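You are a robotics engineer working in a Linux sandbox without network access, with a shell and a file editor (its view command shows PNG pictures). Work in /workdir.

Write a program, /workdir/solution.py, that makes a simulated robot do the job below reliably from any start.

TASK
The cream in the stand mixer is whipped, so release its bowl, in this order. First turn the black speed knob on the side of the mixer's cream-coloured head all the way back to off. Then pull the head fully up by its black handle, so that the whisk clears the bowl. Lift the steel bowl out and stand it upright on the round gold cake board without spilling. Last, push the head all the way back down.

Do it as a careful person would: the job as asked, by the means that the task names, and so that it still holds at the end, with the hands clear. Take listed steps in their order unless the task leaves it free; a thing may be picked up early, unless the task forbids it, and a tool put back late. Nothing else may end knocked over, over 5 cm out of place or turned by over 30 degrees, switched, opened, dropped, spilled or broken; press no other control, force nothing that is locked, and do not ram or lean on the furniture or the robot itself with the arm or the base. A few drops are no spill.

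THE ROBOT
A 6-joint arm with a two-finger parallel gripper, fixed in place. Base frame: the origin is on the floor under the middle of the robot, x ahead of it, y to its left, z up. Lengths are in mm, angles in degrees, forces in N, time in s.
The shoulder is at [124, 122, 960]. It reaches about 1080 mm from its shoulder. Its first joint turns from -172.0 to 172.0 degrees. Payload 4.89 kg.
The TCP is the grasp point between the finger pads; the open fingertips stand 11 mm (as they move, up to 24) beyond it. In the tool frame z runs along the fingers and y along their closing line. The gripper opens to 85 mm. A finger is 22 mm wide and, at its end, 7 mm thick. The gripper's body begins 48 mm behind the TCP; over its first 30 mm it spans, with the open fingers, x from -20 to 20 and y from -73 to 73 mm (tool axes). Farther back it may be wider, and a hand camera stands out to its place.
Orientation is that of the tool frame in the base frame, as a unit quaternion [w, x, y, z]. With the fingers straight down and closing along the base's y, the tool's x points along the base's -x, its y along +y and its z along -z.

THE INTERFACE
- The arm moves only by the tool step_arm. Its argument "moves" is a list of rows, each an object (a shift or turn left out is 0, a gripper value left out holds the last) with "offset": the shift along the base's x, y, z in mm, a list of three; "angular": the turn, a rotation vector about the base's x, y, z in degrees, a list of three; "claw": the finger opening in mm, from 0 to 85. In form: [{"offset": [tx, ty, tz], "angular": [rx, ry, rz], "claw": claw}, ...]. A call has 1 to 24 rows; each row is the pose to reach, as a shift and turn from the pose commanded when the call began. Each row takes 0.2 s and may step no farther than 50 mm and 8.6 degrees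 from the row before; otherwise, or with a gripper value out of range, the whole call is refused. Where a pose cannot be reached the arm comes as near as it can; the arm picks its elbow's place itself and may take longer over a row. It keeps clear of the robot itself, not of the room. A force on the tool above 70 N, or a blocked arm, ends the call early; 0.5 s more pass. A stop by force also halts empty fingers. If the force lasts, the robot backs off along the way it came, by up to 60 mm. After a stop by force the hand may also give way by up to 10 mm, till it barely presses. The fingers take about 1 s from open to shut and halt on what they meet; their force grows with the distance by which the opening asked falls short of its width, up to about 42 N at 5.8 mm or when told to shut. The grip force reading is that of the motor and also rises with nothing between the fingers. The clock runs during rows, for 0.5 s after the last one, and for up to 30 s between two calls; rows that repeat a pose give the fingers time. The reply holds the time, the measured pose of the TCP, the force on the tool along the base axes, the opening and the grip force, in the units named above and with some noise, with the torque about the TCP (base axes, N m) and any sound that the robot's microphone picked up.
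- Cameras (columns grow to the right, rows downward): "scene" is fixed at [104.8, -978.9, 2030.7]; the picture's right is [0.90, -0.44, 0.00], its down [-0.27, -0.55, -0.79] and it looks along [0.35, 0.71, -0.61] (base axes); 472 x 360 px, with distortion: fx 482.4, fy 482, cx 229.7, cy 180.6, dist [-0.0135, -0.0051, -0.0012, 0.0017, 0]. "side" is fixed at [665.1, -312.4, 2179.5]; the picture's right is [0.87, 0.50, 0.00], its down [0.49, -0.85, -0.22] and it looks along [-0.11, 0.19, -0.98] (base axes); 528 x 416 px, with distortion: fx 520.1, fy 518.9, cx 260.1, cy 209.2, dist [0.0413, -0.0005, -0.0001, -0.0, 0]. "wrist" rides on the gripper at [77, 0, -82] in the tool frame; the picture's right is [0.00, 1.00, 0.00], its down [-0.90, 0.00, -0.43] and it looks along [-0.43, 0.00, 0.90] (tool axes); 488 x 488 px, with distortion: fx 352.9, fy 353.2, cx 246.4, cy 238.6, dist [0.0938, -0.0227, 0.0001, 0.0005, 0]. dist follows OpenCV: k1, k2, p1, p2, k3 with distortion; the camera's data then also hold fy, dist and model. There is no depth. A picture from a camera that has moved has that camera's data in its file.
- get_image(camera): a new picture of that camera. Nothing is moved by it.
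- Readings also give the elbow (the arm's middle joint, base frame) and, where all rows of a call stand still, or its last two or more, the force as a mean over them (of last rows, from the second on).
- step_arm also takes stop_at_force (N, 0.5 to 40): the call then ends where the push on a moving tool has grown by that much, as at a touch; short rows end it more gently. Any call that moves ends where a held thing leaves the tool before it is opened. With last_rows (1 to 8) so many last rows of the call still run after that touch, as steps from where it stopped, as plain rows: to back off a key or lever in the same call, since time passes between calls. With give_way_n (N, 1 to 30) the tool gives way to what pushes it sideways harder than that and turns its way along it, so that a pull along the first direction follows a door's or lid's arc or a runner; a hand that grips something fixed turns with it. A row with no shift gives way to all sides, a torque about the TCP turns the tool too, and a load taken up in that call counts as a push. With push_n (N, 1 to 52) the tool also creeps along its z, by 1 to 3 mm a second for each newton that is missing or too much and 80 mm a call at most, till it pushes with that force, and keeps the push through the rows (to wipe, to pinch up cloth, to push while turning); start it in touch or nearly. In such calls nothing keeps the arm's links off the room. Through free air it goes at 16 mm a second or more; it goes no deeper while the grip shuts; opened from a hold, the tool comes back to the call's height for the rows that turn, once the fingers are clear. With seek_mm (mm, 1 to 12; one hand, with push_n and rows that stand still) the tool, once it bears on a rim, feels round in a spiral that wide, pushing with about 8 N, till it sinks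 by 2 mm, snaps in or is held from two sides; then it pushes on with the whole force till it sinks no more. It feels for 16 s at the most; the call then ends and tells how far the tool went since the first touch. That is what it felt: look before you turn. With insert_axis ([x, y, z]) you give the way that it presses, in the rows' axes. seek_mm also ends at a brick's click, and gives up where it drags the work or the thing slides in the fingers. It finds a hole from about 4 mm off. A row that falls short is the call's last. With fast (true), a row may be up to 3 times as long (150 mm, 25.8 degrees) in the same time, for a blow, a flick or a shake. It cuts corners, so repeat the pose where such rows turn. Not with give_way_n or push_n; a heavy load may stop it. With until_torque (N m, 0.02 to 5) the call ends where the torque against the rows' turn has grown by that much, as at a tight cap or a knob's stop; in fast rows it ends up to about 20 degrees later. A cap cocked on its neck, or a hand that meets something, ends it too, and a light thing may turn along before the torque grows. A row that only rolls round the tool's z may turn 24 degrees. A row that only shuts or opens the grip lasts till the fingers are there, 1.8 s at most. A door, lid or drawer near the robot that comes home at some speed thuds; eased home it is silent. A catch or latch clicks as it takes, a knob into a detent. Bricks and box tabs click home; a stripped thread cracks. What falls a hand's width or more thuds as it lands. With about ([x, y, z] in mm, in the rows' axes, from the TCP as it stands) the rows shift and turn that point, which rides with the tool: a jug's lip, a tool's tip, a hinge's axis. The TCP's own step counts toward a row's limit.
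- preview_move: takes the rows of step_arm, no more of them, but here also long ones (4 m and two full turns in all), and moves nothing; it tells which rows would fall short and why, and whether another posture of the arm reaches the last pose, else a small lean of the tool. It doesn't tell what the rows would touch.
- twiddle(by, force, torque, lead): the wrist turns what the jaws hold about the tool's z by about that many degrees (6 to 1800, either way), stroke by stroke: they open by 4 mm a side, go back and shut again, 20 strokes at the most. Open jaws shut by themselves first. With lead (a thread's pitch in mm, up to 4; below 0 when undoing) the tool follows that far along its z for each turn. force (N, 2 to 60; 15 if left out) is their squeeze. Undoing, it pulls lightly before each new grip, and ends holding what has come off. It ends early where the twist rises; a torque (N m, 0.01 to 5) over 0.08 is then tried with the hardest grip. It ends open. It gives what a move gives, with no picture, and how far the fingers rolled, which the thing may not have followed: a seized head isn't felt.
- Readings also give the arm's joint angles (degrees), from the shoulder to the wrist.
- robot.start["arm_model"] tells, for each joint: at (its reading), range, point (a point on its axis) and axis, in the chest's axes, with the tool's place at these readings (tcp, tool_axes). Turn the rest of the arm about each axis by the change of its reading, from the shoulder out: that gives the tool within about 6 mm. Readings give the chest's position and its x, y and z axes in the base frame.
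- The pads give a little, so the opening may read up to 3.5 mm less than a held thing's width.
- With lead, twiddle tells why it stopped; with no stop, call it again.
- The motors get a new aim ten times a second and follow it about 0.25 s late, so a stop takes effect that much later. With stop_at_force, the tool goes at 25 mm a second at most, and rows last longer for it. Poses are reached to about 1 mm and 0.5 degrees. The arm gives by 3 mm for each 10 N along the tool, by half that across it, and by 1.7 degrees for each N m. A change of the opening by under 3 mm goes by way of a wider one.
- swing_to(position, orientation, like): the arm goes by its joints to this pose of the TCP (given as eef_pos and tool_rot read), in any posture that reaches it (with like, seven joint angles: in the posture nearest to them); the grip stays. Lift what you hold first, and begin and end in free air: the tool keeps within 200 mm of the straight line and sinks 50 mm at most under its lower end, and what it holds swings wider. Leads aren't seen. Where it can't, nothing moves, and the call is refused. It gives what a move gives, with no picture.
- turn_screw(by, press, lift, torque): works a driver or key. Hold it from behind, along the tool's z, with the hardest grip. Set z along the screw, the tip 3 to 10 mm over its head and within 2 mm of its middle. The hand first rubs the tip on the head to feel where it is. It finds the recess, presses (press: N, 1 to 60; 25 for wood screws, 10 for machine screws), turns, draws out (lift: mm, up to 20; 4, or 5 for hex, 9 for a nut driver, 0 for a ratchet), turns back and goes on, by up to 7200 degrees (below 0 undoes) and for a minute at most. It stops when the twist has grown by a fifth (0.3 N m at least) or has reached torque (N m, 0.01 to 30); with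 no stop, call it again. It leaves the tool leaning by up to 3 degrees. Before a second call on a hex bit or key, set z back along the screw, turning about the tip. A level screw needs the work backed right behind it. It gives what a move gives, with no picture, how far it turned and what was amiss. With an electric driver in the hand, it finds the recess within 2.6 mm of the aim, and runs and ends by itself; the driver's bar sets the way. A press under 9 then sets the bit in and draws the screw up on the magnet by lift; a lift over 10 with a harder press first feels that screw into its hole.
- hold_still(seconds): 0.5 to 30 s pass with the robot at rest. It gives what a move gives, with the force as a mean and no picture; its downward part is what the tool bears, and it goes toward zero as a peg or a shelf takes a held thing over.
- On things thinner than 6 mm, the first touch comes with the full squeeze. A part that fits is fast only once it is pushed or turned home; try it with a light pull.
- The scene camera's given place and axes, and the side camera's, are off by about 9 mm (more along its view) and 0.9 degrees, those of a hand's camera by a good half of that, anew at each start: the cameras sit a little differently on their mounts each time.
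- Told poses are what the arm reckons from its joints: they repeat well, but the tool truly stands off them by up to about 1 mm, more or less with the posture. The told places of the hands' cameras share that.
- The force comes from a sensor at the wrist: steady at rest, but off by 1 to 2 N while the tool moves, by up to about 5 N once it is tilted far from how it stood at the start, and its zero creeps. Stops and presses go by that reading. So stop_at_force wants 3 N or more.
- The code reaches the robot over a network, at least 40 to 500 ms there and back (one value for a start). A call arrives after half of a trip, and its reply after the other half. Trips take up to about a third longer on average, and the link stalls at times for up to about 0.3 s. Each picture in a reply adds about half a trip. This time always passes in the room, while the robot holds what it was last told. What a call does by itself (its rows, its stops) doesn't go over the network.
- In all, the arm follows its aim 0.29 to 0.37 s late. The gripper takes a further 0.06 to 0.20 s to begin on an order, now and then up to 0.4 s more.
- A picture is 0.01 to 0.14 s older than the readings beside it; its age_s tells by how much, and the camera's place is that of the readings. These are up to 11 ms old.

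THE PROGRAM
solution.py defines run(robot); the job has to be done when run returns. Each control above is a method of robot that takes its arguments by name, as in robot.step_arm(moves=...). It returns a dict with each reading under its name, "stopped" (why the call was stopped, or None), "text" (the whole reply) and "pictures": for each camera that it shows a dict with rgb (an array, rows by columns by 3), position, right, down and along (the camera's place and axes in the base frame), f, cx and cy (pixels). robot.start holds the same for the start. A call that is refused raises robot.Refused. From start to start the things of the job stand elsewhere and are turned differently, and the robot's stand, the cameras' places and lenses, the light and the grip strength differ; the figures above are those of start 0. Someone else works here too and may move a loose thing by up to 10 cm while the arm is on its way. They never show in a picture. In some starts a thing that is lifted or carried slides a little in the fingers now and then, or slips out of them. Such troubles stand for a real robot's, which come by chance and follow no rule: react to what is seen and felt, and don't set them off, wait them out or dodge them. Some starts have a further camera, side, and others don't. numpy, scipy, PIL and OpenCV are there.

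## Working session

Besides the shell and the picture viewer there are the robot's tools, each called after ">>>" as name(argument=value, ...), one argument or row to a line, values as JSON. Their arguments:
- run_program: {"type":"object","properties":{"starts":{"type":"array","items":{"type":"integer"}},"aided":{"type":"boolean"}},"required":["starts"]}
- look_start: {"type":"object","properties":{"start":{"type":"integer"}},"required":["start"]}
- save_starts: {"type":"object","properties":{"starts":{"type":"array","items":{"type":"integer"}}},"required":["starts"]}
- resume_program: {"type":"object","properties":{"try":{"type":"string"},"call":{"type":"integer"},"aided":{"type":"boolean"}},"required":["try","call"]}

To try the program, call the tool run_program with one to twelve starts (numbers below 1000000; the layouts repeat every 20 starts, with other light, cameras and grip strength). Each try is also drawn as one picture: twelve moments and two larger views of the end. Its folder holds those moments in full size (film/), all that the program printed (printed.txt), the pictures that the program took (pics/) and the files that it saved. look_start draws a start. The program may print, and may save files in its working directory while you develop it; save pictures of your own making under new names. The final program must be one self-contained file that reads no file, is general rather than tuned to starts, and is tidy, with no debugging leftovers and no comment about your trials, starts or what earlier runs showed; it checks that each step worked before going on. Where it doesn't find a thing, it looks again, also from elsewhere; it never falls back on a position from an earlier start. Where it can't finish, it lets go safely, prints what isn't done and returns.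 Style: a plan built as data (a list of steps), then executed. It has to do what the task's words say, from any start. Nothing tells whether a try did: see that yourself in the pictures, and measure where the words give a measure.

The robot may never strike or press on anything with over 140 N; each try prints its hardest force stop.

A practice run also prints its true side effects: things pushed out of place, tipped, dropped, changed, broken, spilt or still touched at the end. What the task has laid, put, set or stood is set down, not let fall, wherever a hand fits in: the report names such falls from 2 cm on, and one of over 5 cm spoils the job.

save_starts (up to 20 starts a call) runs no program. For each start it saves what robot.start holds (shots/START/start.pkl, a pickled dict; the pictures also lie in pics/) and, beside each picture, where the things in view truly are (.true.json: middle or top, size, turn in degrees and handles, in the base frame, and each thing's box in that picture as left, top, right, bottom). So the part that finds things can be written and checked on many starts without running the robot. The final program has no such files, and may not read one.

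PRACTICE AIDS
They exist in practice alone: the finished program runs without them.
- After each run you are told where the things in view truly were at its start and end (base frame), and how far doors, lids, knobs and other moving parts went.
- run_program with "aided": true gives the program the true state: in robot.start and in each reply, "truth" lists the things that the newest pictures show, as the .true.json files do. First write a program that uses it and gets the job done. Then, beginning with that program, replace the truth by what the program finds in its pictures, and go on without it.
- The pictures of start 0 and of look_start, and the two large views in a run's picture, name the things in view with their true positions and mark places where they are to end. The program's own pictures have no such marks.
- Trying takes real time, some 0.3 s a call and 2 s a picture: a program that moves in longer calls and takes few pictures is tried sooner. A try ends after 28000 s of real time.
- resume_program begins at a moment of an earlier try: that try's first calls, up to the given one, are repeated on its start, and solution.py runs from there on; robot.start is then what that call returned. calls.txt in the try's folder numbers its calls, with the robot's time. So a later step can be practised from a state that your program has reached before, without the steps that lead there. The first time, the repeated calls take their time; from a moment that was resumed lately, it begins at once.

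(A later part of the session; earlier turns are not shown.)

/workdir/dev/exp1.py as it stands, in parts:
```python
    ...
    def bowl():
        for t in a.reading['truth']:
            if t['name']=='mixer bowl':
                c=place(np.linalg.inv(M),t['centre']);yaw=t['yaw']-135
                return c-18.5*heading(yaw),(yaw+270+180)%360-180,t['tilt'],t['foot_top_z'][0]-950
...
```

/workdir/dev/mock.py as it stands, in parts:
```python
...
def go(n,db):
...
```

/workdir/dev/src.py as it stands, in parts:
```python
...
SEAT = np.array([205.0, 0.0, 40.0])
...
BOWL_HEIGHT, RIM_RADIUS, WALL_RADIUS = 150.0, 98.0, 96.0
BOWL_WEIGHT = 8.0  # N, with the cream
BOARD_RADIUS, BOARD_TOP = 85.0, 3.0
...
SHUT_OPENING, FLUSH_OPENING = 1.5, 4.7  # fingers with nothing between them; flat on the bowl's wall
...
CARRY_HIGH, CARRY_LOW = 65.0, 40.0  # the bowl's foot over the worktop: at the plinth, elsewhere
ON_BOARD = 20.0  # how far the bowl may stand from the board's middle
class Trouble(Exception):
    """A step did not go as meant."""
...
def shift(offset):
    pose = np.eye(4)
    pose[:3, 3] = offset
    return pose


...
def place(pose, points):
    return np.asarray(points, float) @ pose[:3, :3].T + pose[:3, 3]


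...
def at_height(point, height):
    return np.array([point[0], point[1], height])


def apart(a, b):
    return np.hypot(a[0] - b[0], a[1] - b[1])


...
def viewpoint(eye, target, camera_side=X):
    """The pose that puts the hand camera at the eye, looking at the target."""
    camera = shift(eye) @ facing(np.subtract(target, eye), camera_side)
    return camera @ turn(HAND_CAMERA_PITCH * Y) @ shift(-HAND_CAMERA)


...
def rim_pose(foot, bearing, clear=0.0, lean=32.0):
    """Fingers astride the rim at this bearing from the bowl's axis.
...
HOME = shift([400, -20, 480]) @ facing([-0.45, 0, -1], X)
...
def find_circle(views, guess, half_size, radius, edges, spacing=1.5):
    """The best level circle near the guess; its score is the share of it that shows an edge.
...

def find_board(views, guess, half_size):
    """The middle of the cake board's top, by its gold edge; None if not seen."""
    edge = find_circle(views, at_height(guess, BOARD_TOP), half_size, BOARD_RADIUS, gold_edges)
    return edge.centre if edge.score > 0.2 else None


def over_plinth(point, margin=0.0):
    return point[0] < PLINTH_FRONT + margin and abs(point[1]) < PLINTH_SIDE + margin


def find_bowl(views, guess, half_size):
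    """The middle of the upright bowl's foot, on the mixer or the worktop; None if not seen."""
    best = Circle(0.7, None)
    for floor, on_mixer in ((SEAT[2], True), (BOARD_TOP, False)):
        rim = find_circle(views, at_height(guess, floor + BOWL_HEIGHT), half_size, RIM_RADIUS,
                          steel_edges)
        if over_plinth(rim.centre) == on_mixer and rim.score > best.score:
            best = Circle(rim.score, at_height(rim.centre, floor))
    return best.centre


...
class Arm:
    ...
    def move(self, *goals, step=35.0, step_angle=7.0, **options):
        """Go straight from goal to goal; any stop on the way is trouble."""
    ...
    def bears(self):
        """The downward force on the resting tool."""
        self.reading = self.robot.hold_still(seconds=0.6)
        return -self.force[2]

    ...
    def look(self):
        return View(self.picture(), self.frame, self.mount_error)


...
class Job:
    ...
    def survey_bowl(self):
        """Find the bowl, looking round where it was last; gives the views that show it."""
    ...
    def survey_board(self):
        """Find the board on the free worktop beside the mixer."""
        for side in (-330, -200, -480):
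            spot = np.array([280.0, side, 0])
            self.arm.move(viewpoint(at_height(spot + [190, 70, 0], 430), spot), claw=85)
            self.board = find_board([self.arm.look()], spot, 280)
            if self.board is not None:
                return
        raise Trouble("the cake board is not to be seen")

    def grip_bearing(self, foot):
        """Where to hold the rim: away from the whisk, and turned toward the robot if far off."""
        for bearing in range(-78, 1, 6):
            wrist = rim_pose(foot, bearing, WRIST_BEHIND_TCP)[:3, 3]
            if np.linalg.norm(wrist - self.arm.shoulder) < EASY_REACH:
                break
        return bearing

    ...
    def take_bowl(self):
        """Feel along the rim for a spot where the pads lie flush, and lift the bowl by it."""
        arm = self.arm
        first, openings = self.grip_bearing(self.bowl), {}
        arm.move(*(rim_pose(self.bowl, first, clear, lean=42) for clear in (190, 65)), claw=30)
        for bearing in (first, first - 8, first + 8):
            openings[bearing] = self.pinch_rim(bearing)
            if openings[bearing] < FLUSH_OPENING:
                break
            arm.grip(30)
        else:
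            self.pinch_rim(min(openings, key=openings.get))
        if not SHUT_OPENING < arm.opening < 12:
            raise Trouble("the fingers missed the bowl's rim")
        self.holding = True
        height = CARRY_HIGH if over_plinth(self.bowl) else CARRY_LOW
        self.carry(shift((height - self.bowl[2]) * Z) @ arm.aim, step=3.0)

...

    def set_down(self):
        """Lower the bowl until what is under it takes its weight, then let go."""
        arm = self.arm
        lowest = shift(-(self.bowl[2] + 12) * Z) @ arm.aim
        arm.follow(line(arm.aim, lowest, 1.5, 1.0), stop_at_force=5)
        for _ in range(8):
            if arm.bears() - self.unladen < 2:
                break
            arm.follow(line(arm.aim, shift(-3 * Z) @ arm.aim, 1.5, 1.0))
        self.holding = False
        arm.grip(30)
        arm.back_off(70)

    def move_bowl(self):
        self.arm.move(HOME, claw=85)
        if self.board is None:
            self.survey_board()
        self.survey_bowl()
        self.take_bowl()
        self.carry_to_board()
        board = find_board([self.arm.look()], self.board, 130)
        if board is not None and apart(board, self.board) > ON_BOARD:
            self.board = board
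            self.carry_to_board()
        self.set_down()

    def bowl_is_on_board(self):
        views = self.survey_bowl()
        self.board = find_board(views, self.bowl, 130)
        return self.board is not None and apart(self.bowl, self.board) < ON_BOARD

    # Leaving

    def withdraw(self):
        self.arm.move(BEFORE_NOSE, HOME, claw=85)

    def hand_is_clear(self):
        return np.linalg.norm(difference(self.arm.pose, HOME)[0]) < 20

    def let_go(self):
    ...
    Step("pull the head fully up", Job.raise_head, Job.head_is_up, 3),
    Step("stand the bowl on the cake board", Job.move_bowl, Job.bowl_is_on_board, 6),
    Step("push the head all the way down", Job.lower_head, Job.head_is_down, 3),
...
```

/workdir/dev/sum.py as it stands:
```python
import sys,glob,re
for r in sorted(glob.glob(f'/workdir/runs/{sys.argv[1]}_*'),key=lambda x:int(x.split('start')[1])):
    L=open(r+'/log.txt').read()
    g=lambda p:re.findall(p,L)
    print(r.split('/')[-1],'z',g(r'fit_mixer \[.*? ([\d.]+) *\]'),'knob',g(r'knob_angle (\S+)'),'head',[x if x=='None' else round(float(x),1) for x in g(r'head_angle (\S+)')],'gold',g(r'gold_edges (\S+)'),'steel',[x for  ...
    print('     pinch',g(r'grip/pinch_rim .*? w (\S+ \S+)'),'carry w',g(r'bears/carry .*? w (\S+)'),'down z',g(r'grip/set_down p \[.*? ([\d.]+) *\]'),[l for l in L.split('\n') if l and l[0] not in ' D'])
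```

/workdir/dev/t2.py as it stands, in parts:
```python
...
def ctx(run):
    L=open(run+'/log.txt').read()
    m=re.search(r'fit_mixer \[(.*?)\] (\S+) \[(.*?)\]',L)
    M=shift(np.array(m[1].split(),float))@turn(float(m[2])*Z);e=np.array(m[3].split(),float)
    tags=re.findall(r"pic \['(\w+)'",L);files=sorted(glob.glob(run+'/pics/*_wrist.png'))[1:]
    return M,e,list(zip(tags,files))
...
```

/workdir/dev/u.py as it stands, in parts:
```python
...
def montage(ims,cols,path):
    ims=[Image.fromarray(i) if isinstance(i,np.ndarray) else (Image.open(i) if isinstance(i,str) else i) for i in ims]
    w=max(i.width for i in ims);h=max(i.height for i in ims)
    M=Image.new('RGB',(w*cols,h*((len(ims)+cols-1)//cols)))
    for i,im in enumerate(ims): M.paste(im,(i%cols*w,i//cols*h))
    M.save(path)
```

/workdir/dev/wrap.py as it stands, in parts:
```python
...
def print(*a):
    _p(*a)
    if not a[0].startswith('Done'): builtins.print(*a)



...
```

```bash
cd /workdir; sed -n '/Done: pull the head/,/Done: stand/p' runs/011_start27/log.txt | cut -c1-200; python3 dev/sum.py 011
```

```text
Done: pull the head fully up
  [41] t76 move_bowl/carry_out p [399.4 -21.5 479.9] F [-1.1 -0.6 -0.1] T [ 0.11 -0.17 -0.05] w 85.2 0.1 q [-9. 71.]  
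  [42] t78 survey_board/sb p [ 395.5 -275.2  345.6] F [-0.2  0.8 -0.6] T [-0.1   0.01  0.  ] w 85.2 0.1 q [ 2. 56.]  
  [43] pic ['survey_board', 'sb']
   == gold_edges 0.93 [ 367. -435.    3.] base [800.1 281.2 914.1]
  [44] t81 survey_bowl/move_bowl p [371.8 127.8 324.1] F [-0.7 -0.6 -0.3] T [ 0.12 -0.11 -0.04] w 85.2 0.1 q [-51. 107.]  
  [45] pic ['survey_bowl', 'move_bowl']
  [46] t83 survey_bowl/move_bowl p [383.4  58.5 320.3] F [-0.8  0.1 -0.1] T [ 0.03 -0.1   0.  ] w 85.2 0.2 q [-29. 105.]  
  [47] pic ['survey_bowl', 'move_bowl']
   == steel_edges 0.93 [205.   0. 190.] base [ 607.8 -141.3 1101.1]
   == steel_edges 0.62 [172. -24. 153.] base [ 648.1 -147.6 1064.1]
  [48] t86 take_bowl/move_bowl p [267.3 -88.2 223.2] F [-0.5 -0.6 -0.4] T [ 0.13 -0.06 -0.11] w 29.5 0.0 q [-10. 113.]  
  [49] t89 approach/pinch_rim p [224.8 -94.6 175. ] F [-0.3 -0.7  0.1] T [ 0.13 -0.08 -0.08] w 29.5 0.0 q [-14. 108.]  
  [50] t90 bears/pinch_rim p [224.9 -94.5 175.2] F [-0.4 -0.8  0.1] T [ 0.16 -0.08 -0.08] w 29.5 0.1 q [-14. 108.]  
  [51] t92 grip/pinch_rim p [225.5 -94.5 174.9] F [ 0.7 -1.8  0. ] T [-0.36 -0.26 -0.13] w 4.0 36.1 q [-14. 108.]  
  [52] t94 carry/take_bowl p [225.  -94.3 199.4] F [-0.8 -0.3 -8.9] T [-0.73 -0.27 -0.07] w 4.0 36.0 q [-14. 105.]  
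  [53] t95 bears/carry p [225.  -94.3 199.3] F [-0.6 -0.4 -9. ] T [-0.74 -0.25 -0.06] w 4.0 35.8 q [-14. 105.]  
  [54] t101 carry/carry_to_board p [ 307.1 -315.2  174.8] F [-0.5 -2.6  0.3] T [ 0.09 -0.12 -0.05] w 2.8 35.1 q [ 9. 84.]  
  [55] t102 bears/carry p [ 307.1 -315.1  174.9] F [-0.8 -2.8  0.1] T [ 0.05 -0.15 -0.03] w 2.8 34.8 q [ 9. 84.]  
stand the bowl on the cake board: the hand no longer bears the bowl
  [56] t104 set_down/let_go p [ 307.2 -315.3  173.5] F [-0.6 -1.1  0.8] T [ 0.07 -0.1  -0.06] w 2.8 34.5 q [ 9. 84.] stopped in row 4: the force on the tool changed by as much as was aske 
  [57] t105 bears/set_down p [ 307.2 -315.3  173.5] F [-1.1 -0.8  0.3] T [ 0.08 -0.13 -0.09] w 2.8 35.0 q [ 9. 84.]  
  [58] t106 grip/set_down p [ 307.3 -315.4  173.5] F [-0.8 -0.2  0.1] T [ 0.08 -0.13 -0.05] w 30.0 0.2 q [ 9. 84.]  
  [59] t108 back_off/set_down p [ 343.5 -310.   232.9] F [-1.1 -0.9 -0.8] T [ 0.15 -0.11 -0.1 ] w 30.0 0.0 q [12. 81.]  
  [60] t111 move_bowl/carry_out p [399.7 -19.5 479.8] F [-0.7 -0.6 -0.6] T [ 0.12 -0.08 -0.07] w 84.8 0.1 q [-9. 72.]  
  [61] t113 survey_bowl/move_bowl p [414.9 -82.4 320.3] F [-0.6  0.2 -0.4] T [ 0.01 -0.06  0.02] w 84.8 0.1 q [-11.  99.]  
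  [62] pic ['survey_bowl', 'move_bowl']
  [63] t115 survey_bowl/move_bowl p [ 460.  -147.1  320.2] F [-0.6  0.1 -0.6] T [ 0.01 -0.07  0.  ] w 84.8 0.0 q [ 6. 93.]  
  [64] pic ['survey_bowl', 'move_bowl']
   == steel_edges 0.35 [ 340.3 -172.   190. ] base [ 633.4   76.1 1101.1]
   == steel_edges 0.91 [ 284.8 -220.   153. ] base [ 706.6   70.9 1064.1]
  [65] t118 take_bowl/move_bowl p [ 346.8 -306.6  185.6] F [-0.6 -0.7 -0.1] T [ 0.13 -0.1  -0.11] w 29.5 0.0 q [14. 93.]  
  [66] t121 approach/pinch_rim p [ 305.3 -314.7  138.2] F [-0.7 -0.6 -0.1] T [ 0.11 -0.11 -0.07] w 29.5 0.1 q [ 9. 87.]  
  [67] t122 bears/pinch_rim p [ 305.2 -314.6  138.5] F [-0.6 -0.5 -0.4] T [ 0.11 -0.09 -0.08] w 29.5 0.1 q [ 9. 87.]  
  [68] t124 grip/pinch_rim p [ 305.2 -314.7  138.3] F [-0.4 -0.8 -0.5] T [-0.38 -0.23 -0.04] w 3.5 35.3 q [ 9. 88.]  
  [69] t127 carry/take_bowl p [ 305.1 -315.   175.4] F [-0.4 -0.4 -8.5] T [-0.71 -0.25 -0.08] w 4.0 35.6 q [ 9. 84.]  
  [70] t128 bears/carry p [ 305.3 -315.   175.7] F [-0.6 -0.6 -9. ] T [-0.7  -0.23 -0.08] w 4.0 35.4 q [ 9. 84.]  
  [71] t130 carry/carry_to_board p [ 306.5 -319.9  175. ] F [-0.8 -0.1 -8.2] T [-0.77 -0.32 -0.03] w 4.0 35.7 q [ 9. 83.]  
  [72] t132 bears/carry p [ 306.6 -319.8  175.1] F [-0.8 -0.3 -8.2] T [-0.72 -0.32 -0.04] w 4.0 35.4 q [ 9. 83.]  
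  [73] t135 carry/carry_to_board p [ 364.6 -467.2  178.6] F [ 0.3 -2.9  1.4] T [-0.13 -0.05 -0.03] w 3.5 16.5 q [20. 55.]  
  [74] t136 bears/carry p [ 364.8 -468.1  177.8] F [ 0.1 -3.7  0.6] T [-0.16 -0.25 -0.13] w 3.5 35.3 q [20. 56.]  
stand the bowl on the cake board: the hand no longer bears the bowl
  [75] t138 set_down/let_go p [ 363.7 -467.4  169.7] F [-1.1 -0.8 -0.3] T [-0.09 -0.04 -0.06] w 3.2 35.4 q [20. 57.] stopped in row 7: the force on the tool changed by as much as was aske 
  [76] t140 bears/set_down p [ 364.  -467.4  170.5] F [ 0.5 -3.9  1.7] T [-0.18 -0.13 -0.07] w 3.2 34.9 q [20. 57.]  
  [77] t141 grip/set_down p [ 363.5 -466.3  170. ] F [-1.1 -0.8 -0.1] T [ 0.15 -0.15 -0.1 ] w 30.0 0.1 q [20. 56.]  
  [78] t143 back_off/set_down p [ 400.7 -461.3  228.7] F [-1.1 -0.5 -0.9] T [ 0.1  -0.09 -0.08] w 30.0 0.0 q [22. 52.]  
  [79] t146 move_bowl/carry_out p [399.6 -18.5 480.2] F [-0.3 -0.8 -0.2] T [ 0.17 -0.06 -0.09] w 84.8 0.1 q [-9. 71.]  
  [80] t149 survey_bowl/move_bowl p [ 472.7 -234.2  319.9] F [-1.1  0.  -0.6] T [ 0.02 -0.12  0.04] w 84.8 0.0 q [10. 86.]  
  [81] pic ['survey_bowl', 'move_bowl']
  [82] t150 survey_bowl/move_bowl p [ 517.2 -298.4  320.1] F [-1.1 -0.2 -0.5] T [ 0.06 -0.12  0.  ] w 84.8 0.0 q [21. 74.]  
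  [83] pic ['survey_bowl', 'move_bowl']
   == steel_edges 0.37 [ 406.5 -341.7  190. ] base [ 706.3  243.  1101.1]
   == steel_edges 0.94 [ 342.  -373.2  153. ] base [ 774.2  219.8 1064.1]
  [84] t153 take_bowl/move_bowl p [ 404.2 -460.2  186.5] F [-1.  -0.6 -0.1] T [ 0.13 -0.13 -0.08] w 30.5 0.0 q [24. 65.]  
  [85] t156 approach/pinch_rim p [ 362.4 -466.7  137.4] F [-0.6 -0.5  0.1] T [ 0.14 -0.11 -0.08] w 30.5 0.1 q [20. 60.]  
  [86] t158 bears/pinch_rim p [ 362.4 -466.7  137.6] F [-0.7 -0.8 -0.2] T [ 0.17 -0.1  -0.1 ] w 30.5 0.1 q [20. 60.]  
  [87] t159 grip/pinch_rim p [ 362.1 -467.2  137. ] F [-0.7 -1.8 -0.2] T [-0.42 -0.32 -0.07] w 4.0 35.7 q [20. 61.]  
  [88] t162 carry/take_bowl p [ 361.9 -467.6  174.6] F [-0.2 -0.5 -9.2] T [-0.71 -0.18 -0.06] w 4.0 36.2 q [20. 56.]  
  [89] t164 bears/carry p [ 361.9 -467.6  174.5] F [-0.8 -0.5 -9. ] T [-0.7  -0.26 -0.06] w 4.0 36.2 q [20. 56.]  
  [90] t165 carry/carry_to_board p [ 363.1 -466.5  174.6] F [-0.9 -0.8 -8.7] T [-0.67 -0.27 -0.1 ] w 4.0 36.3 q [20. 56.]  
  [91] t166 bears/carry p [ 363.1 -466.5  174.5] F [-1.  -0.8 -8.5] T [-0.67 -0.32 -0.1 ] w 4.0 35.8 q [20. 56.]  
  [92] pic ['move_bowl', 'carry_out']
   == gold_edges 0.24 [ 364.  -430.8    3. ] base [799.3 276.1 914.1]
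  [93] t168 carry/carry_to_board p [ 403.7 -518.7  174.7] F [-1.1 -0.2 -9. ] T [-0.7  -0.44 -0.02] w 4.0 35.2 q [23. 51.]  
  [94] t170 bears/carry p [ 403.6 -518.6  174.8] F [-1.1 -0.7 -8.6] T [-0.64 -0.47 -0.05] w 4.0 36.2 q [23. 51.]  
  [95] t175 set_down/move_bowl p [ 403.4 -518.8  139.6] F [-0.7 -0.1 -8.6] T [-0.71 -0.41 -0.01] w 4.0 36.2 q [23. 55.]  
  [96] t177 set_down/move_bowl p [ 404.1 -518.8  136.6] F [-0.9 -1.4 -6.2] T [-0.59 -0.35 -0.03] w 4.0 35.7 q [23. 56.] stopped in row 5: the force on the tool changed by as much as was aske 
  [97] t178 bears/set_down p [ 403.5 -518.8  136.7] F [-0.1 -0.7 -7.6] T [-0.61 -0.41 -0.08] w 4.0 36.0 q [23. 56.]  
  [98] t179 set_down/move_bowl p [ 403.9 -518.7  136.7] F [ 0.2 -3.  -1. ] T [-0.54 -0.38 -0.06] w 4.0 35.9 q [23. 56.]  
  [99] t180 bears/set_down p [ 403.9 -518.7  136.6] F [ 0.1 -3.1 -1. ] T [-0.52 -0.41 -0.07] w 4.0 36.0 q [23. 56.]  
  [100] t183 grip/set_down p [ 404.3 -519.1  136.4] F [-1.  -0.4 -0.9] T [ 0.09 -0.08 -0.04] w 30.0 0.1 q [23. 55.]  
  [101] t184 back_off/set_down p [ 438.9 -506.2  193.3] F [-0.8 -0.7 -0.9] T [ 0.12 -0.06 -0.07] w 30.0 0.0 q [25. 54.]  
  [102] t187 survey_bowl/bowl_is_on_board p [ 493.3 -291.7  321.1] F [-0.7 -0.1 -0.7] T [ 0.05 -0.08 -0.01] w 84.8 0.0 q [15. 79.]  
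  [103] pic ['survey_bowl', 'bowl_is_on_board']
  [104] t189 survey_bowl/bowl_is_on_board p [ 538.3 -356.6  320.5] F [-0.7  0.1 -0.2] T [ 0.04 -0.08  0.01] w 84.8 0.0 q [25. 64.]  
  [105] pic ['survey_bowl', 'bowl_is_on_board']
   == steel_edges 0.4 [ 420.  -403.1  190. ] base [ 740.1  296.  1101.1]
   == steel_edges 0.94 [ 364.5 -430.1  153. ] base [ 798.4  275.9 1064.1]
   == gold_edges 0.43 [ 364.5 -430.1    3. ] base [798.4 275.9 914.1]
Done: stand the bowl on the cake board
011_start21 z ['911.1'] knob ['44', '1'] head [-0.0, 49.9, 49.8, 0.0] gold ['0.93', '0.24', '0.42'] steel ['0.93', '0.53', '0.36', '0.93']
     pinch ['3.6 30.0'] carry w ['4.0', '4.0', '4.0', '4.0'] down z ['136.5'] []
011_start22 z ['910.7'] knob ['42', '1'] head [0.2, 49.9, 49.8, 0.2] gold ['0.94', '0.2', '0.4', '0.1', '0.43'] steel ['0.93', '0.46', '0.37', '0.93', '0.37', '0.93', '0.37', '0.94']
     pinch ['3.5 39.7', '4.0 39.7'] carry w ['3.5', '3.5', '3.5', '4.0', '4.0'] down z ['135.2', '136.7'] ['stand the bowl on the cake board: the check does not hold yet']
011_start23 z ['909.7'] knob ['42', '2'] head [0.1, 49.9, 49.8, 0.1] gold ['0.95', '0.18', '0.46', '0.07', '0.42'] steel ['0.92', '0.56', '0.37', '0.93', '0.37', '0.93', '0.37', '0.93']
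     pinch ['3.5 40.4', '3.5 40.4'] carry w ['3.5', '3.5', '3.5', '3.5', '3.5'] down z ['134.2', '136.4'] ['stand the bowl on the cake board: the check does not hold yet']
011_start24 z ['912.4'] knob ['44', '1'] head [-0.2, 49.8, 49.8, -0.2] gold ['0.93', '0.03', '0.4', '0.09', '0.44'] steel ['0.93', '0.59', '0.34', '0.91', '0.35', '0.92', '0.36', '0.9']
     pinch ['3.1 31.6', '5.9 35.5', '6.3 35.5', '3.5 32.0'] carry w ['3.5', '3.5', '3.5', '3.8', '3.8'] down z ['133.1', '138.'] ['stand the bowl on the cake board: the check does not hold yet']
011_start25 z ['912.4'] knob ['45', '1'] head [-0.3, 49.7, 49.6, -0.2] gold ['0.94', '0.22', '0.44'] steel ['0.93', '0.49', '0.36', '0.94']
     pinch ['3.3 32.8'] carry w ['3.3', '3.3', '3.3', '3.3'] down z ['146.6'] []
011_start27 z ['911.1'] knob ['42', '1'] head [0.1, 49.8, 49.7, 0.1] gold ['0.93', '0.24', '0.43'] steel ['0.93', '0.62', '0.35', '0.91', '0.37', '0.94', '0.4', '0.94']
     pinch ['4.0 36.1', '3.5 35.3', '4.0 35.7'] carry w ['4.0', '2.8', '4.0', '4.0', '3.5', '4.0', '4.0', '4.0'] down z ['173.5', '170.', '136.4'] ['stand the bowl on the cake board: the hand no longer bears the bowl', 'stand the bowl on the cake board: the hand no longer bears the bowl']
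011_start28 z ['911.2'] knob ['42', '1'] head [-0.1, 49.8, 49.7, -0.1] gold ['0.94', '0.03', '0.58', '0.09', '0.43'] steel ['0.92', '0.6', '0.34', '0.94', '0.34', '0.94', '0.38', '0.92']
     pinch ['3.1 38.9', '3.1 39.2'] carry w ['3.1', '3.1', '3.1', '3.1', '3.1'] down z ['134.', '135.9'] ['stand the bowl on the cake board: the check does not hold yet']
011_start29 z ['909.4'] knob ['42', '1'] head [0.1, 49.9] gold ['0.94', '0.11', '0.08', '0.19', '0.16', '0.18', '0.18', '0.15', '0.18', '0.19', '0.16', '0.18', '0.19', '0.17', '0.17', '0.19', '0.16', '0.2'] steel ['0.93', '0.49', '0.33', '0.93', '0.34', '0.93']
     pinch ['4.1 23.5', '3.6 23.5'] carry w ['4.8', '4.8', '4.8', '4.8', '6.4'] down z ['136.4', '183.9'] ['stand the bowl on the cake board: the check does not hold yet', 'stand the bowl on the cake board: the cake board is not to be seen', 'letting go: the arm stopped on its way (a pose is out of reach)', 'stand the bowl on the cake board: the cake board is not to be seen', 'letting go: the arm stopped on its way (a pose is out of reach)', 'stand the bowl on the cake board: the cake board is not to be seen', 'letting go: the arm stopped on its way (a pose is out of reach)', 'stand the bowl on the cake board: the cake board is not to be seen', 'letting go: the arm stopped on its way (a pose is out of reach)', 'stand the bowl on the cake board: the hand no longer bears the bowl', 'letting go: the arm stopped on its way (stopped in row 5: the held thing left the tool; the commanded pose is now the measured one)', 'Not done: stand the bowl on the cake board; push the head all the way down; take the hand clear']
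```

```bash
cd /workdir/dev; cat u.py t2.py; ls ../runs/011_start29/pics | head -70; sed -n '/Done: pull the head/,/Done: stand/p' ../runs/007_start27/log.txt | cut -c1-170 | sed -n 8,30p
```

```text
import pickle, json, glob, numpy as np, cv2
from PIL import Image, ImageDraw
def truth(s):
    T={}
    for f in glob.glob(f'/workdir/shots/{s}/pics/*.true.json'):
        for t in json.load(open(f))['things']: T[t['name']]=t
    return T
def start(s): return pickle.load(open(f'/workdir/shots/{s}/start.pkl','rb'))
RM=np.array([[-1,1,0],[-1,-1,0],[0,0,2**.5]]).T/2**.5   # columns: forward, knob side, up
def origin(s):
    p=np.array(truth(s)['stand mixer head']['pivot']);p[2]=0;return p
def loadpic(path):
    c=json.load(open(path.replace('.png','.json')))
    c={k:(np.array(v) if isinstance(v,list) else v) for k,v in c.items()}
    c['rgb']=np.array(Image.open(path).convert('RGB'));return c
def K(c): return np.array([[c['f'],0,c['cx']],[0,c['fy'],c['cy']],[0,0,1]])
def ray(c,px):
    n=cv2.undistortPoints(np.array(px,float).reshape(-1,1,2),K(c),np.array(c['dist'],float)).reshape(-1,2)
    d=n[:,:1]*c['right']+n[:,1:]*c['down']+c['along'];return d/np.linalg.norm(d,axis=1,keepdims=True)
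def proj(c,P):
    P=np.array(P,float).reshape(-1,3)-c['position']
    Q=np.stack([P@c['right'],P@c['down'],P@c['along']],1)
    return cv2.projectPoints(Q,np.zeros(3),np.zeros(3),K(c),np.array(c['dist'],float))[0].reshape(-1,2)
def tri(rays):
    A=np.zeros((3,3));b=np.zeros(3)
    for o,d in rays:
        M=np.eye(3)-np.outer(d,d);A+=M;b+=M@o
    p=np.linalg.solve(A,b)
    return p,[round(float(np.linalg.norm(np.cross(p-o,d))),1) for o,d in rays]
def ortho(c,O,z,xr=(-250,650),yr=(-800,800),sc=0.6):
    xs=np.arange(xr[0],xr[1],1/sc);ys=np.arange(yr[0],yr[1],1/sc)
    Y,X=np.meshgrid(ys,xs)
    P=np.stack([X,Y,np.full_like(X,z)],-1).reshape(-1,3)@RM.T+O
    px=proj(c,P).reshape(X.shape+(2,)).astype(np.float32)
    return cv2.remap(c['rgb'],px[...,0],px[...,1],cv2.INTER_LINEAR)
def montage(ims,cols,path):
    ims=[Image.fromarray(i) if isinstance(i,np.ndarray) else (Image.open(i) if isinstance(i,str) else i) for i in ims]
    w=max(i.width for i in ims);h=max(i.height for i in ims)
    M=Image.new('RGB',(w*cols,h*((len(ims)+cols-1)//cols)))
    for i,im in enumerate(ims): M.paste(im,(i%cols*w,i//cols*h))
    M.save(path)
from u import *
import src,re,sys
from src import *
def ctx(run):
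    L=open(run+'/log.txt').read()
    m=re.search(r'fit_mixer \[(.*?)\] (\S+) \[(.*?)\]',L)
    M=shift(np.array(m[1].split(),float))@turn(float(m[2])*Z);e=np.array(m[3].split(),float)
    tags=re.findall(r"pic \['(\w+)'",L);files=sorted(glob.glob(run+'/pics/*_wrist.png'))[1:]
    return M,e,list(zip(tags,files))
if __name__=='__main__':
    ims=[]
    for s in (23,24,27):
        M,e,P=ctx(f'../runs/007_start{s}')
        for t,f in P:
            if t=='read_knob':
                v=View(loadpic(f),M,e);face=shift(KNOB_ROOT+KNOB_HEIGHT*Y)@facing(Y,X)
                g=v.sample(plane_grid(face,23,.1));print(s,np.isfinite(g).mean(),knob_angle(v))
                ims+= [v.picture['rgb'],np.uint8(np.nan_to_num(g))]
    montage(ims[:12],4,'../pics/o.png')
000_scene.json
000_scene.png
000_side.json
000_side.png
000_wrist.json
000_wrist.png
002_wrist.json
002_wrist.png
005_wrist.json
005_wrist.png
007_wrist.json
007_wrist.png
010_wrist.json
010_wrist.png
013_wrist.json
013_wrist.png
031_wrist.json
031_wrist.png
036_wrist.json
036_wrist.png
047_wrist.json
047_wrist.png
051_wrist.json
051_wrist.png
054_wrist.json
054_wrist.png
056_wrist.json
056_wrist.png
071_wrist.json
071_wrist.png
082_wrist.json
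082_wrist.png
085_wrist.json
085_wrist.png
088_wrist.json
088_wrist.png
091_wrist.json
091_wrist.png
093_wrist.json
093_wrist.png
099_wrist.json
099_wrist.png
101_wrist.json
101_wrist.png
104_wrist.json
104_wrist.png
110_wrist.json
110_wrist.png
112_wrist.json
112_wrist.png
114_wrist.json
114_wrist.png
120_wrist.json
120_wrist.png
122_wrist.json
122_wrist.png
124_wrist.json
124_wrist.png
130_wrist.json
130_wrist.png
132_wrist.json
132_wrist.png
135_wrist.json
135_wrist.png
137_wrist.json
137_wrist.png
139_wrist.json
139_wrist.png
  [43] t81 survey_bowl/move_bowl p [384.1  59.4 320. ] F [-0.4  0.   0.1] T [ 0.04 -0.07 -0.01] w 85.2 0.0 q [-29. 105.]  
  [44] pic ['survey_bowl', 'move_bowl']
   == find_bowl 0.93 [205.   0.  40.] base [ 605.9 -140.2  953.6]
  [45] t84 take_bowl/move_bowl p [248.2 -98.3 222.6] F [-0.5 -0.8  0. ] T [ 0.12 -0.11 -0.11] w 29.5 0.1 q [ -6. 107.]  
  [46] t87 approach/take_bowl p [205.5 -95.6 175.7] F [-0.4 -0.4  0.2] T [ 0.08 -0.1  -0.05] w 29.5 0.1 q [-12. 101.]  
  [47] t89 bears/take_bowl p [205.5 -95.5 175.8] F [-0.4 -0.8  0.4] T [ 0.13 -0.11 -0.09] w 29.5 0.2 q [-12. 101.]  
  [48] t91 grip/take_bowl p [205.3 -96.5 174.5] F [-0.7  0.1 -1.7] T [-0.59 -0.09 -0.04] w 6.5 38.7 q [-13. 102.]  
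  [49] t94 carry/take_bowl p [204.6 -96.3 199.2] F [-0.4 -0.2 -8.2] T [-0.79 -0.12 -0.05] w 6.5 39.3 q [-12.  98.]  
  [50] t96 bears/carry p [204.9 -96.4 199.3] F [-0.6 -0.6 -8.1] T [-0.73 -0.16 -0.08] w 6.5 38.7 q [-12.  98.]  
  [51] t101 carry/carry_to p [ 362.1 -323.1  199.5] F [-0.8 -0.1 -8.5] T [-0.79 -0.16 -0.04] w 6.5 38.8 q [15. 77.]  
  [52] t103 carry/carry_to p [ 389.4 -363.   162.1] F [-0.6  0.1 -8.3] T [-0.84 -0.17 -0.03] w 6.8 38.3 q [19. 75.]  
  [53] t105 bears/carry p [ 389.3 -362.9  162.3] F [-0.8  0.1 -8. ] T [-0.84 -0.18 -0.03] w 6.8 38.6 q [19. 75.]  
  [54] pic ['sight_board', 'move_bowl']
   == find_board 0.48 [ 365.5 -436.5    3. ] base [799.3 282.7 916.6]
  [55] t108 carry/carry_to p [ 413.9 -520.4  161.8] F [-1.3 -0.1 -9.3] T [-0.69 -0.54 -0.01] w 6.8 39.3 q [23. 54.]  
  [56] t110 bears/carry p [ 414.  -520.   161.8] F [-0.6 -0.2 -9.1] T [-0.67 -0.47 -0.03] w 6.8 38.9 q [23. 54.]  
  [57] pic ['move_bowl', 'carry_out']
   == find_board 0.12 [ 361. -438.    3.] base [803.6 280.6 916.6]
  [58] t114 set_down/move_bowl p [ 413.7 -520.2  136.6] F [-0.4 -1.4 -6.6] T [-0.57 -0.47 -0.05] w 6.8 38.8 q [23. 57.] stopped in row 21: the force on the tool changed b
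  [59] t116 bears/set_down p [ 413.6 -520.2  136.6] F [-0.4 -0.7 -7.5] T [-0.61 -0.48 -0.05] w 6.8 38.5 q [23. 57.]  
  [60] t117 set_down/move_bowl p [ 413.9 -520.1  136.5] F [-0.6 -2.  -2.9] T [-0.64 -0.51  0.01] w 6.8 38.9 q [23. 57.]  
  [61] t118 bears/set_down p [ 414.  -520.   136.5] F [ 0.1 -2.5 -2.2] T [-0.64 -0.42  0.  ] w 6.8 38.7 q [23. 57.]  
  [62] t119 set_down/move_bowl p [ 414.4 -520.2  136.3] F [ 0.7 -3.5  1.1] T [-0.57 -0.46 -0.02] w 6.8 38.4 q [23. 57.]  
```

```bash
cd /workdir/dev; python3 - <<'EOF'
from t2 import *
M,e,P=ctx('../runs/011_start29')
ims=[f for t,f in P[8:17]]
print([t for t,f in P[8:17]])
M,e,P=ctx('../runs/007_start27');print([t for t,f in P]); 
ims+=[f for t,f in P if t in('sight_board','move_bowl')][-3:]
montage(ims[:12],4,'../pics/o.png')
EOF
```

```text
['survey_board', 'survey_bowl', 'survey_bowl', 'move_bowl', 'survey_bowl', 'survey_bowl', 'survey_board', 'survey_board', 'survey_board']
['sight_vents', 'sight_vents', 'sight_vents', 'sight_vents', 'read_knob', 'read_knob', 'read_head', 'read_head', 'survey_board', 'survey_bowl', 'survey_bowl', 'sight_board', 'move_bowl', 'survey_bowl', 'survey_bowl', 'read_head', 'read_head']
```

View /workdir/pics/o.png

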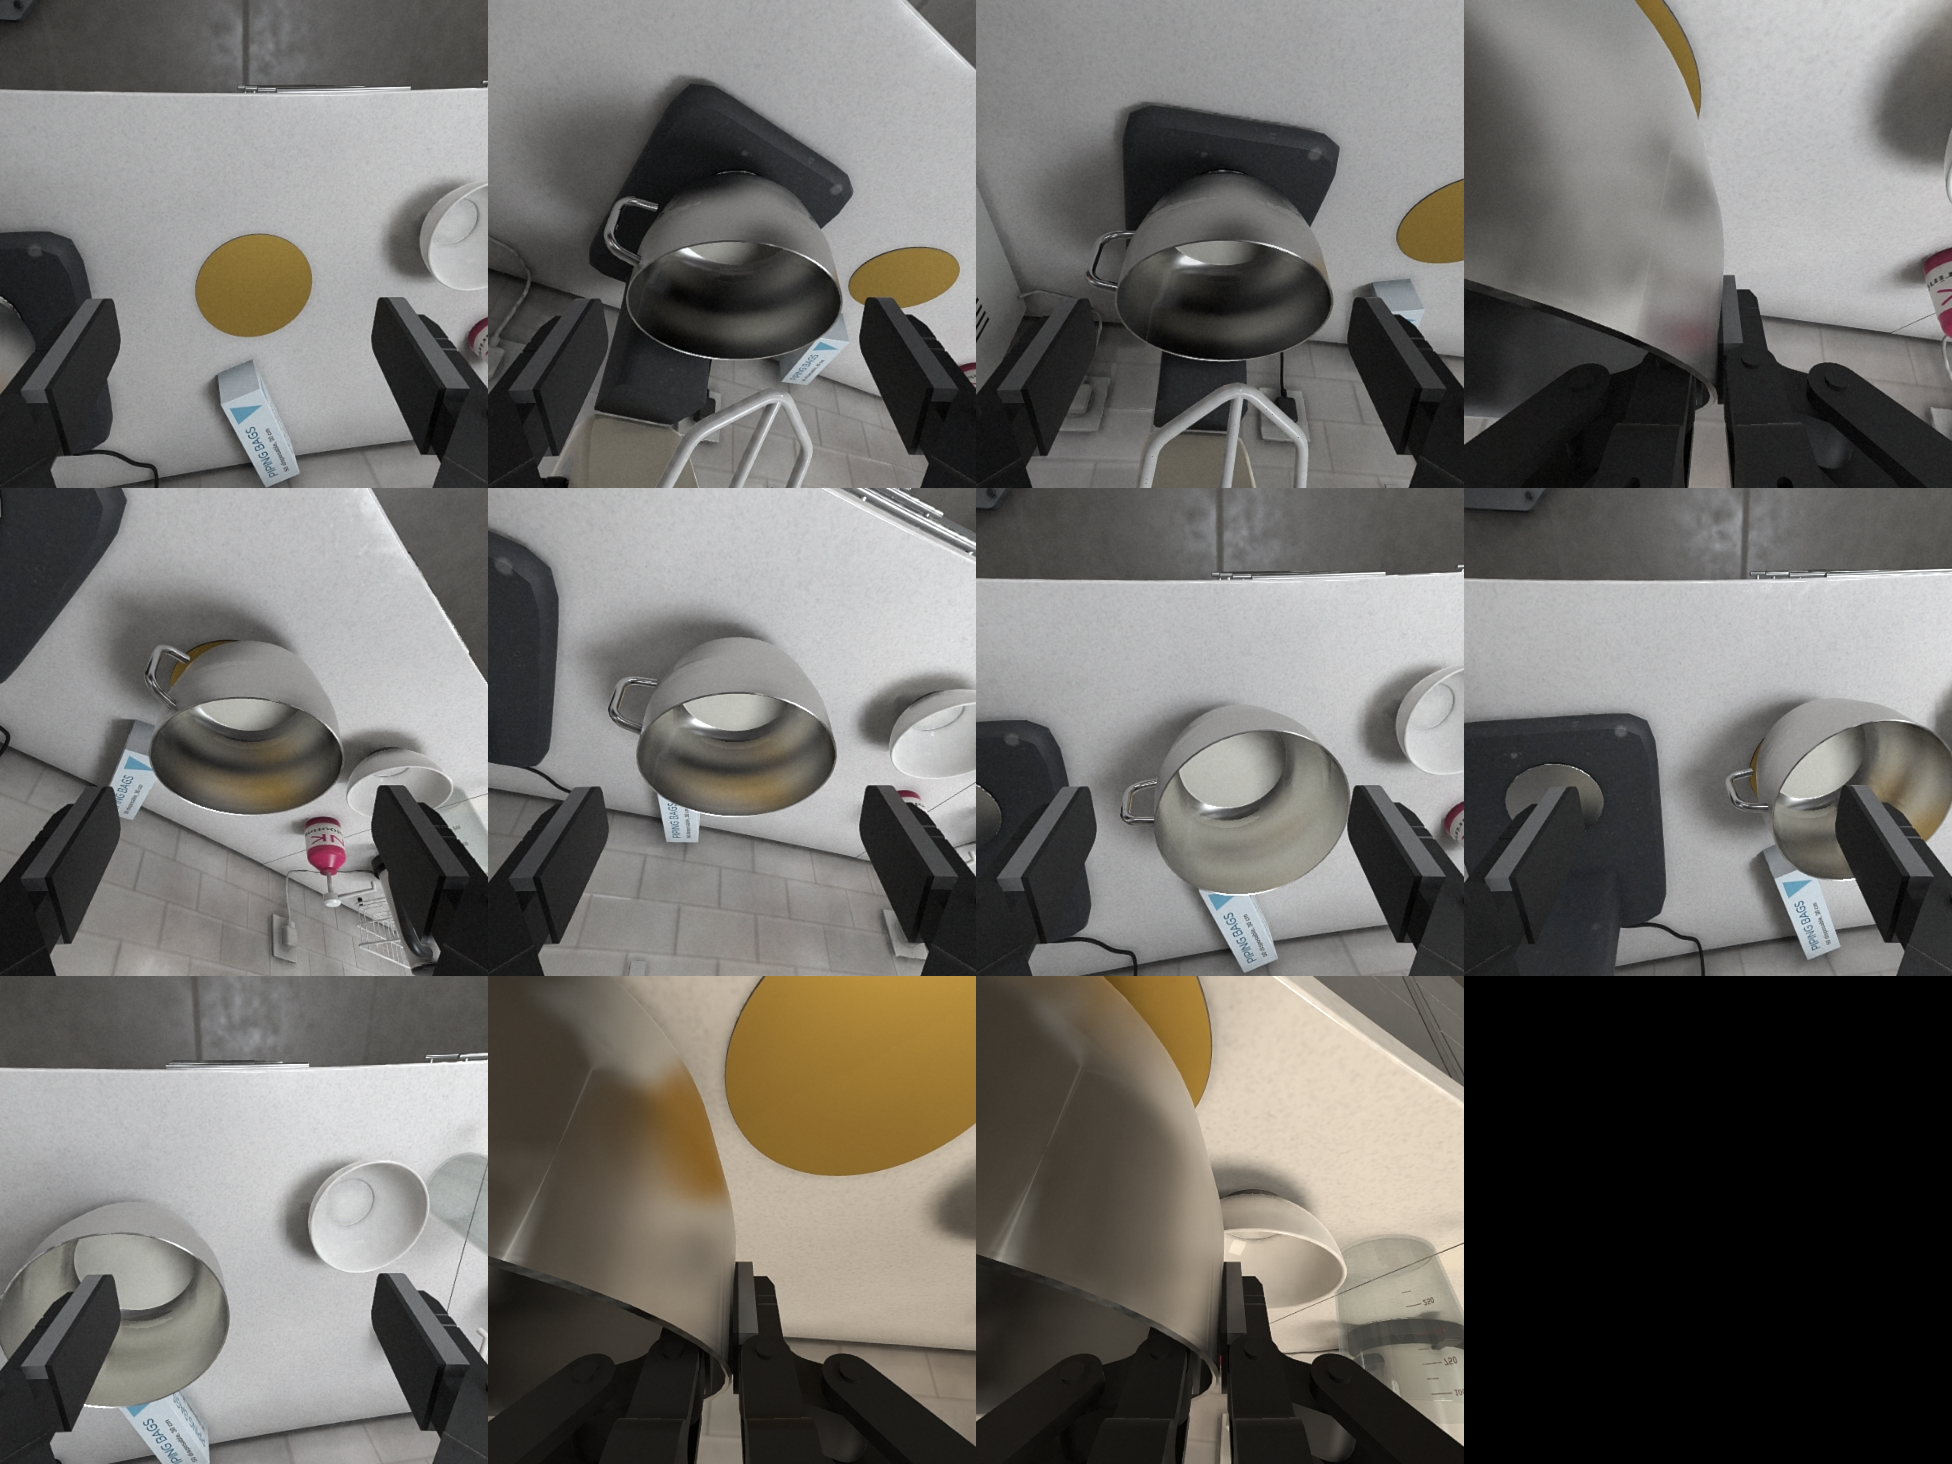

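```bash
cd /workdir/dev; cp src.py src_v2.py; python3 - <<'EOF'
s=open('src.py').read()
def rep(a,b):
    global s
    assert s.count(a)==1,(s.count(a),a)
    s=s.replace(a,b)
rep('''def find_board(views, guess, half_size):
    """The middle of the cake board's top, by its gold edge; None if not seen."""
    edge = find_circle(views, at_height(guess, BOARD_TOP), half_size, BOARD_RADIUS, gold_edges)
    return edge.centre if edge.score > 0.2 else None
''','''def find_board(views, guess, half_size, share):
    """The middle of the cake board's top; None unless this share of its gold edge is seen."""
    edge = find_circle(views, at_height(guess, BOARD_TOP), half_size, BOARD_RADIUS, gold_edges)
    return edge.centre if edge.score > share else None
''')
rep('''def find_bowl(views, guess, half_size):''','''def carry_height(point):
    return CARRY_HIGH if over_plinth(point) else CARRY_LOW


def find_bowl(views, guess, half_size):''')
rep('''        for side in (-330, -200, -480):
            spot = np.array([280.0, side, 0])
            self.arm.move(viewpoint(at_height(spot + [190, 70, 0], 430), spot), claw=85)
            self.board = find_board([self.arm.look()], spot, 280)
''','''        for eye_side, side in ((-260, -330), (-130, -200), (-270, -520)):
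            spot = np.array([280.0, side, 0])
            self.arm.move(viewpoint([470, eye_side, 430], spot), claw=85)
            self.board = find_board([self.arm.look()], spot, 280, share=0.5)
''')
a=s.index("        height = CARRY_HIGH if over_plinth(self.bowl) else CARRY_LOW\n")
b=s.index("    def set_down(self):")
s=s[:a]+'''        self.carry(shift((carry_height(self.bowl) - self.bowl[2]) * Z) @ arm.aim, step=3.0)

    def carry(self, *goals, **options):
        """Move with the bowl, and make sure that the hand still bears it."""
        arm = self.arm
        try:
            arm.move(*goals, step_angle=3.0, **options)
        finally:
            self.bowl = place(arm.pose @ np.linalg.inv(rim_pose(np.zeros(3), 0)), np.zeros(3))
        if arm.opening < SHUT_OPENING or arm.bears() - self.unladen < 0.7 * BOWL_WEIGHT:
            raise Trouble("the hand no longer bears the bowl")

    def carry_to(self, goal):
        """Carry the bowl low: over the plinth's edge in one go, else stopping at any touch."""
        def over(spot, height):
            foot = at_height(spot, height)
            return rim_pose(foot, self.grip_bearing(foot))

        if over_plinth(self.bowl) or over_plinth(goal):
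            near = [spot for spot in np.linspace(self.bowl, goal, 50)
                    if over_plinth(spot, margin=RIM_RADIUS)]
            self.carry(over(near[0], CARRY_HIGH), over(near[-1], CARRY_HIGH),
                       over(near[-1], carry_height(near[-1])), step=18.0)
        self.carry(over(goal, carry_height(goal)), step=12.0, stop_at_force=6)

'''+s[b:]
a=s.index("    def move_bowl(self):")
b=s.index("    # Leaving")
s=s[:a]+'''    def uncover_board(self):
        """Stand the bowl back on the mixer, since it may be hiding the board."""
        self.survey_bowl()
        self.take_bowl()
        self.carry_to(SEAT)
        self.set_down()
        self.arm.move(HOME, claw=85)

    def move_bowl(self):
        self.arm.move(HOME, claw=85)
        if self.board is None:
            if not over_plinth(self.bowl):
                self.uncover_board()
            self.survey_board()
        self.survey_bowl()
        self.take_bowl()
        self.carry_to(self.board)
        board = find_board([self.arm.look()], self.board, 130, share=0.2)
        if board is not None and apart(board, self.board) > ON_BOARD:
            self.board = board
            self.carry_to(self.board)
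        self.set_down()

    def bowl_is_on_board(self):
        views = self.survey_bowl()
        self.board = find_board(views, self.bowl, 130, share=0.2)
        return self.board is not None and apart(self.bowl, self.board) < ON_BOARD

'''+s[b:]
rep("Job.bowl_is_on_board, 6)","Job.bowl_is_on_board, 8)")
open('src.py','w').write(s)
EOF
cat mock.py
```

```text
import sys,inspect,collections
import u,kin,src,g as G
from src import *
class Mock:
    class Refused(Exception):pass
    def __init__(s,n,db):
        s.start=u.start(n);s.k=kin.Kin(s.start);s.q=s.k.q0;s.O=u.origin(n);s.w=85
        s.M=np.eye(4);s.M[:3,:3]=u.RM;s.M[:3,3]=s.O+[0,0,910]
        s.board=place(np.linalg.inv(s.M),u.truth(n)['cake board']['centre'])+db;s.board[1]=min(s.board[1],-225);s.board[0]=min(s.board[0],375);s.board[2]=3
        s.p,s.R=s.k.fk(s.q)[:2];s.knob=40;s.job=None;s.n=n;s.t=0;s.bad=[]
    def rd(s,st=None):
        x,y,z,w=Rotation.from_matrix(s.R).as_quat()
        held=s.job.holding and not s.down
        return dict(stopped=st,text='',eef_pos=s.p.copy(),tool_rot=[w,x,y,z],wrist_force=[0,0,-8 if held else 0],gripper_width=s.w)
    down=False
    def hold_still(s,seconds):return s.rd()
    def get_image(s,camera):return dict(pictures=s.start['pictures'])
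    def step_arm(s,moves,**kw):
        names=[f.function for f in inspect.stack(0) if f.filename.endswith('src.py') and f.function not in('follow','move','carry','approach','back_off','grip','carry_out','run','carry_to')]
        tag=names[0];p0,R0=s.p,s.R;st=None;s.down=tag=='set_down';s.t+=.2*len(moves)+.8
        for m in moves:
            p=p0+m['offset'];R=Rotation.from_rotvec(m['angular'],degrees=True).as_matrix()@R0
            assert np.linalg.norm(p-s.p)<50 and Rotation.from_matrix(R@s.R.T).magnitude()<np.radians(8.6)
            if tag=='set_down' and p[2]<1050:st='force';break
            s.p,s.R=p,R
            if 'claw' in m:s.w=max(m['claw'],{'switch_off':30,'swing_head':11,'pinch_rim':3.6}.get(tag,0))
            qn,e=s.k.ik(p,R,s.q)
            if e>2:
                if tag not in s.bad:
                    print('UNREACH',s.n,names,np.round(place(np.linalg.inv(s.M),p)),np.round(u.RM.T@R[:,2],2),s.q.round(),'head',round(s.job.head),'board',s.board.round())
                s.bad.append(tag);continue
            s.q=qn
            S=s.k.spheres(s.q);g=[(*(p+R@[0,y*(s.w/2+22),z]),20,6) for y in(-1,1) for z in(-35,-60)]+[(*(p+R@[0,0,-90]),40,6)]
            S=np.r_[S,g];C=(S[:,:3]-s.O)@u.RM;out={}
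            def box(C,lo,hi):return np.linalg.norm(np.maximum(0,np.maximum(np.array(lo)-C,C-np.array(hi))),axis=1)-S[:,3]
            for nme,(lo,hi) in kin.BOX.items():out[nme]=box(C,lo,hi)
            if tag!='swing_head':
                P=np.eye(4);P[:3,:3]=R;P[:3,3]=p
                out['beater'],out['head']=map(np.array,G.clear(np.linalg.inv(s.M)@P,min(s.w,84),s.job.head))
                H=(C-[0,0,1142])@turn(-s.job.head*Y)[:3,:3]
                out['arm-head']=box(H,[-20,-62,0],[275,62,118])[S[:,4]<4]
                out['arm-beater']=(np.hypot(np.maximum(0,np.hypot(H[:,0]-205,H[:,1])-np.interp(H[:,2],[-170,-134,-80],[5,52,58])),np.maximum(0,np.maximum(-170-H[:,2],H[:,2])))-S[:,3])[S[:,4]<4]
            L=LOG[tag]
            def lo(k,v):
                if k not in L or v<L[k][0]:L[k]=(round(float(v)),s.n)
            for k,d in out.items():lo(k,d.min())
            lo('-err',-e);lo('elbow',s.q[2]);s.q[2]<22 and tag!="locate_mixer" and print('elbow',s.n,tag,s.q.round(),np.round(place(np.linalg.inv(s.M),p)));lo('q0',s.q[0]);lo('lim',np.minimum(s.q-s.k.rng[:,0],s.k.rng[:,1]-s.q)[[0,1,3,4,5]].min());lo('q4',min(s.q[4],180-s.q[4]));lo('fold',164-s.q[2])
        if 'until_torque' in kw:s.knob=0
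        return s.rd(st)
LOG=collections.defaultdict(dict)
def go(n,db):
    r=Mock(n,db);j=r.job=Job(r)
    src.spot_vents=lambda v,g,*a:(1,np.linalg.inv(j.arm.frame)@r.M@shift(VENT_CENTRE))
    src.vent_pixels=lambda *a:1
    src.fit_mixer=lambda *a:(r.M,np.zeros(6),0)
    src.knob_angle=lambda v:r.knob
    src.head_angle=lambda v,near:float(np.clip(j.head,0,50))
    src.find_bowl=lambda v,g,h:j.bowl if j.bowl is SEAT else at_height(j.bowl,3)
    src.find_board=lambda v,g,h:r.board
    for st in PLAN: assert carry_out(st,j),st
    return r.t
for n in range(20): t=go(n,np.zeros(3))
for n in (4,5,9,11,19,7,10):
    for db in ([-70,-70,0],[70,-70,0],[70,70,0],[-70,70,0]): go(n,np.array(db))
print(t)
for k,L in LOG.items():print(k,{a:b for a,b in L.items() if b[0]<{'-err':-1,'elbow':35,'q0':-65,'lim':25,'q4':30,'fold':15}.get(a,60)})
```

```bash
cd /workdir/dev; python3 - <<'EOF'
s=open('mock.py').read()
s=s.replace("src.find_board=lambda v,g,h:r.board","""cnt=[0]
    def fb(v,g,h,share):
        cnt[0]+=1
        return None if hide and cnt[0] in (3,4,5) else r.board
    src.find_board=fb""").replace("def go(n,db):","def go(n,db,hide=True):")
s=s.replace("j.bowl if j.bowl is SEAT else at_height(j.bowl,3)","SEAT if over_plinth(j.bowl) else at_height(j.bowl,3)")
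s=s.replace("if tag=='set_down' and p[2]<1050:","if tag=='set_down' and p[2]<(1087 if over_plinth(s.job.bowl) else 1050):")
open('mock.py','w').write(s)
EOF
python3 mock.py | grep -v "{}" | grep -v "^Done" | sort | uniq -c | sort -rn | head -40
```

```text
     48 stand the bowl on the cake board: the check does not hold yet
      1 uncover_board {'beater': (1, 0), 'arm-beater': (36, 11)}
      1 take_bowl {'beater': (14, 10), 'arm-beater': (21, 11)}
      1 switch_off {'head': (-4, 10), 'q0': (-72, 10)}
      1 survey_bowl {'beater': (59, 10), 'q0': (-68, 10)}
      1 set_down {'beater': (7, 10), 'arm-beater': (51, 11)}
      1 read_knob {'mw': (49, 3), 'q0': (-74, 10)}
      1 read_head {'head': (45, 10)}
      1 raise_head {'head': (30, 10), 'q0': (-68, 10)}
      1 pinch_rim {'beater': (20, 10)}
      1 move_bowl {'beater': (14, 10), 'arm-beater': (36, 11)}
      1 locate_mixer {'elbow': (14, 18), 'q0': (-68, 18)}
      1 knob_is_off {'q0': (-74, 10)}
      1 202.99999999999997
```

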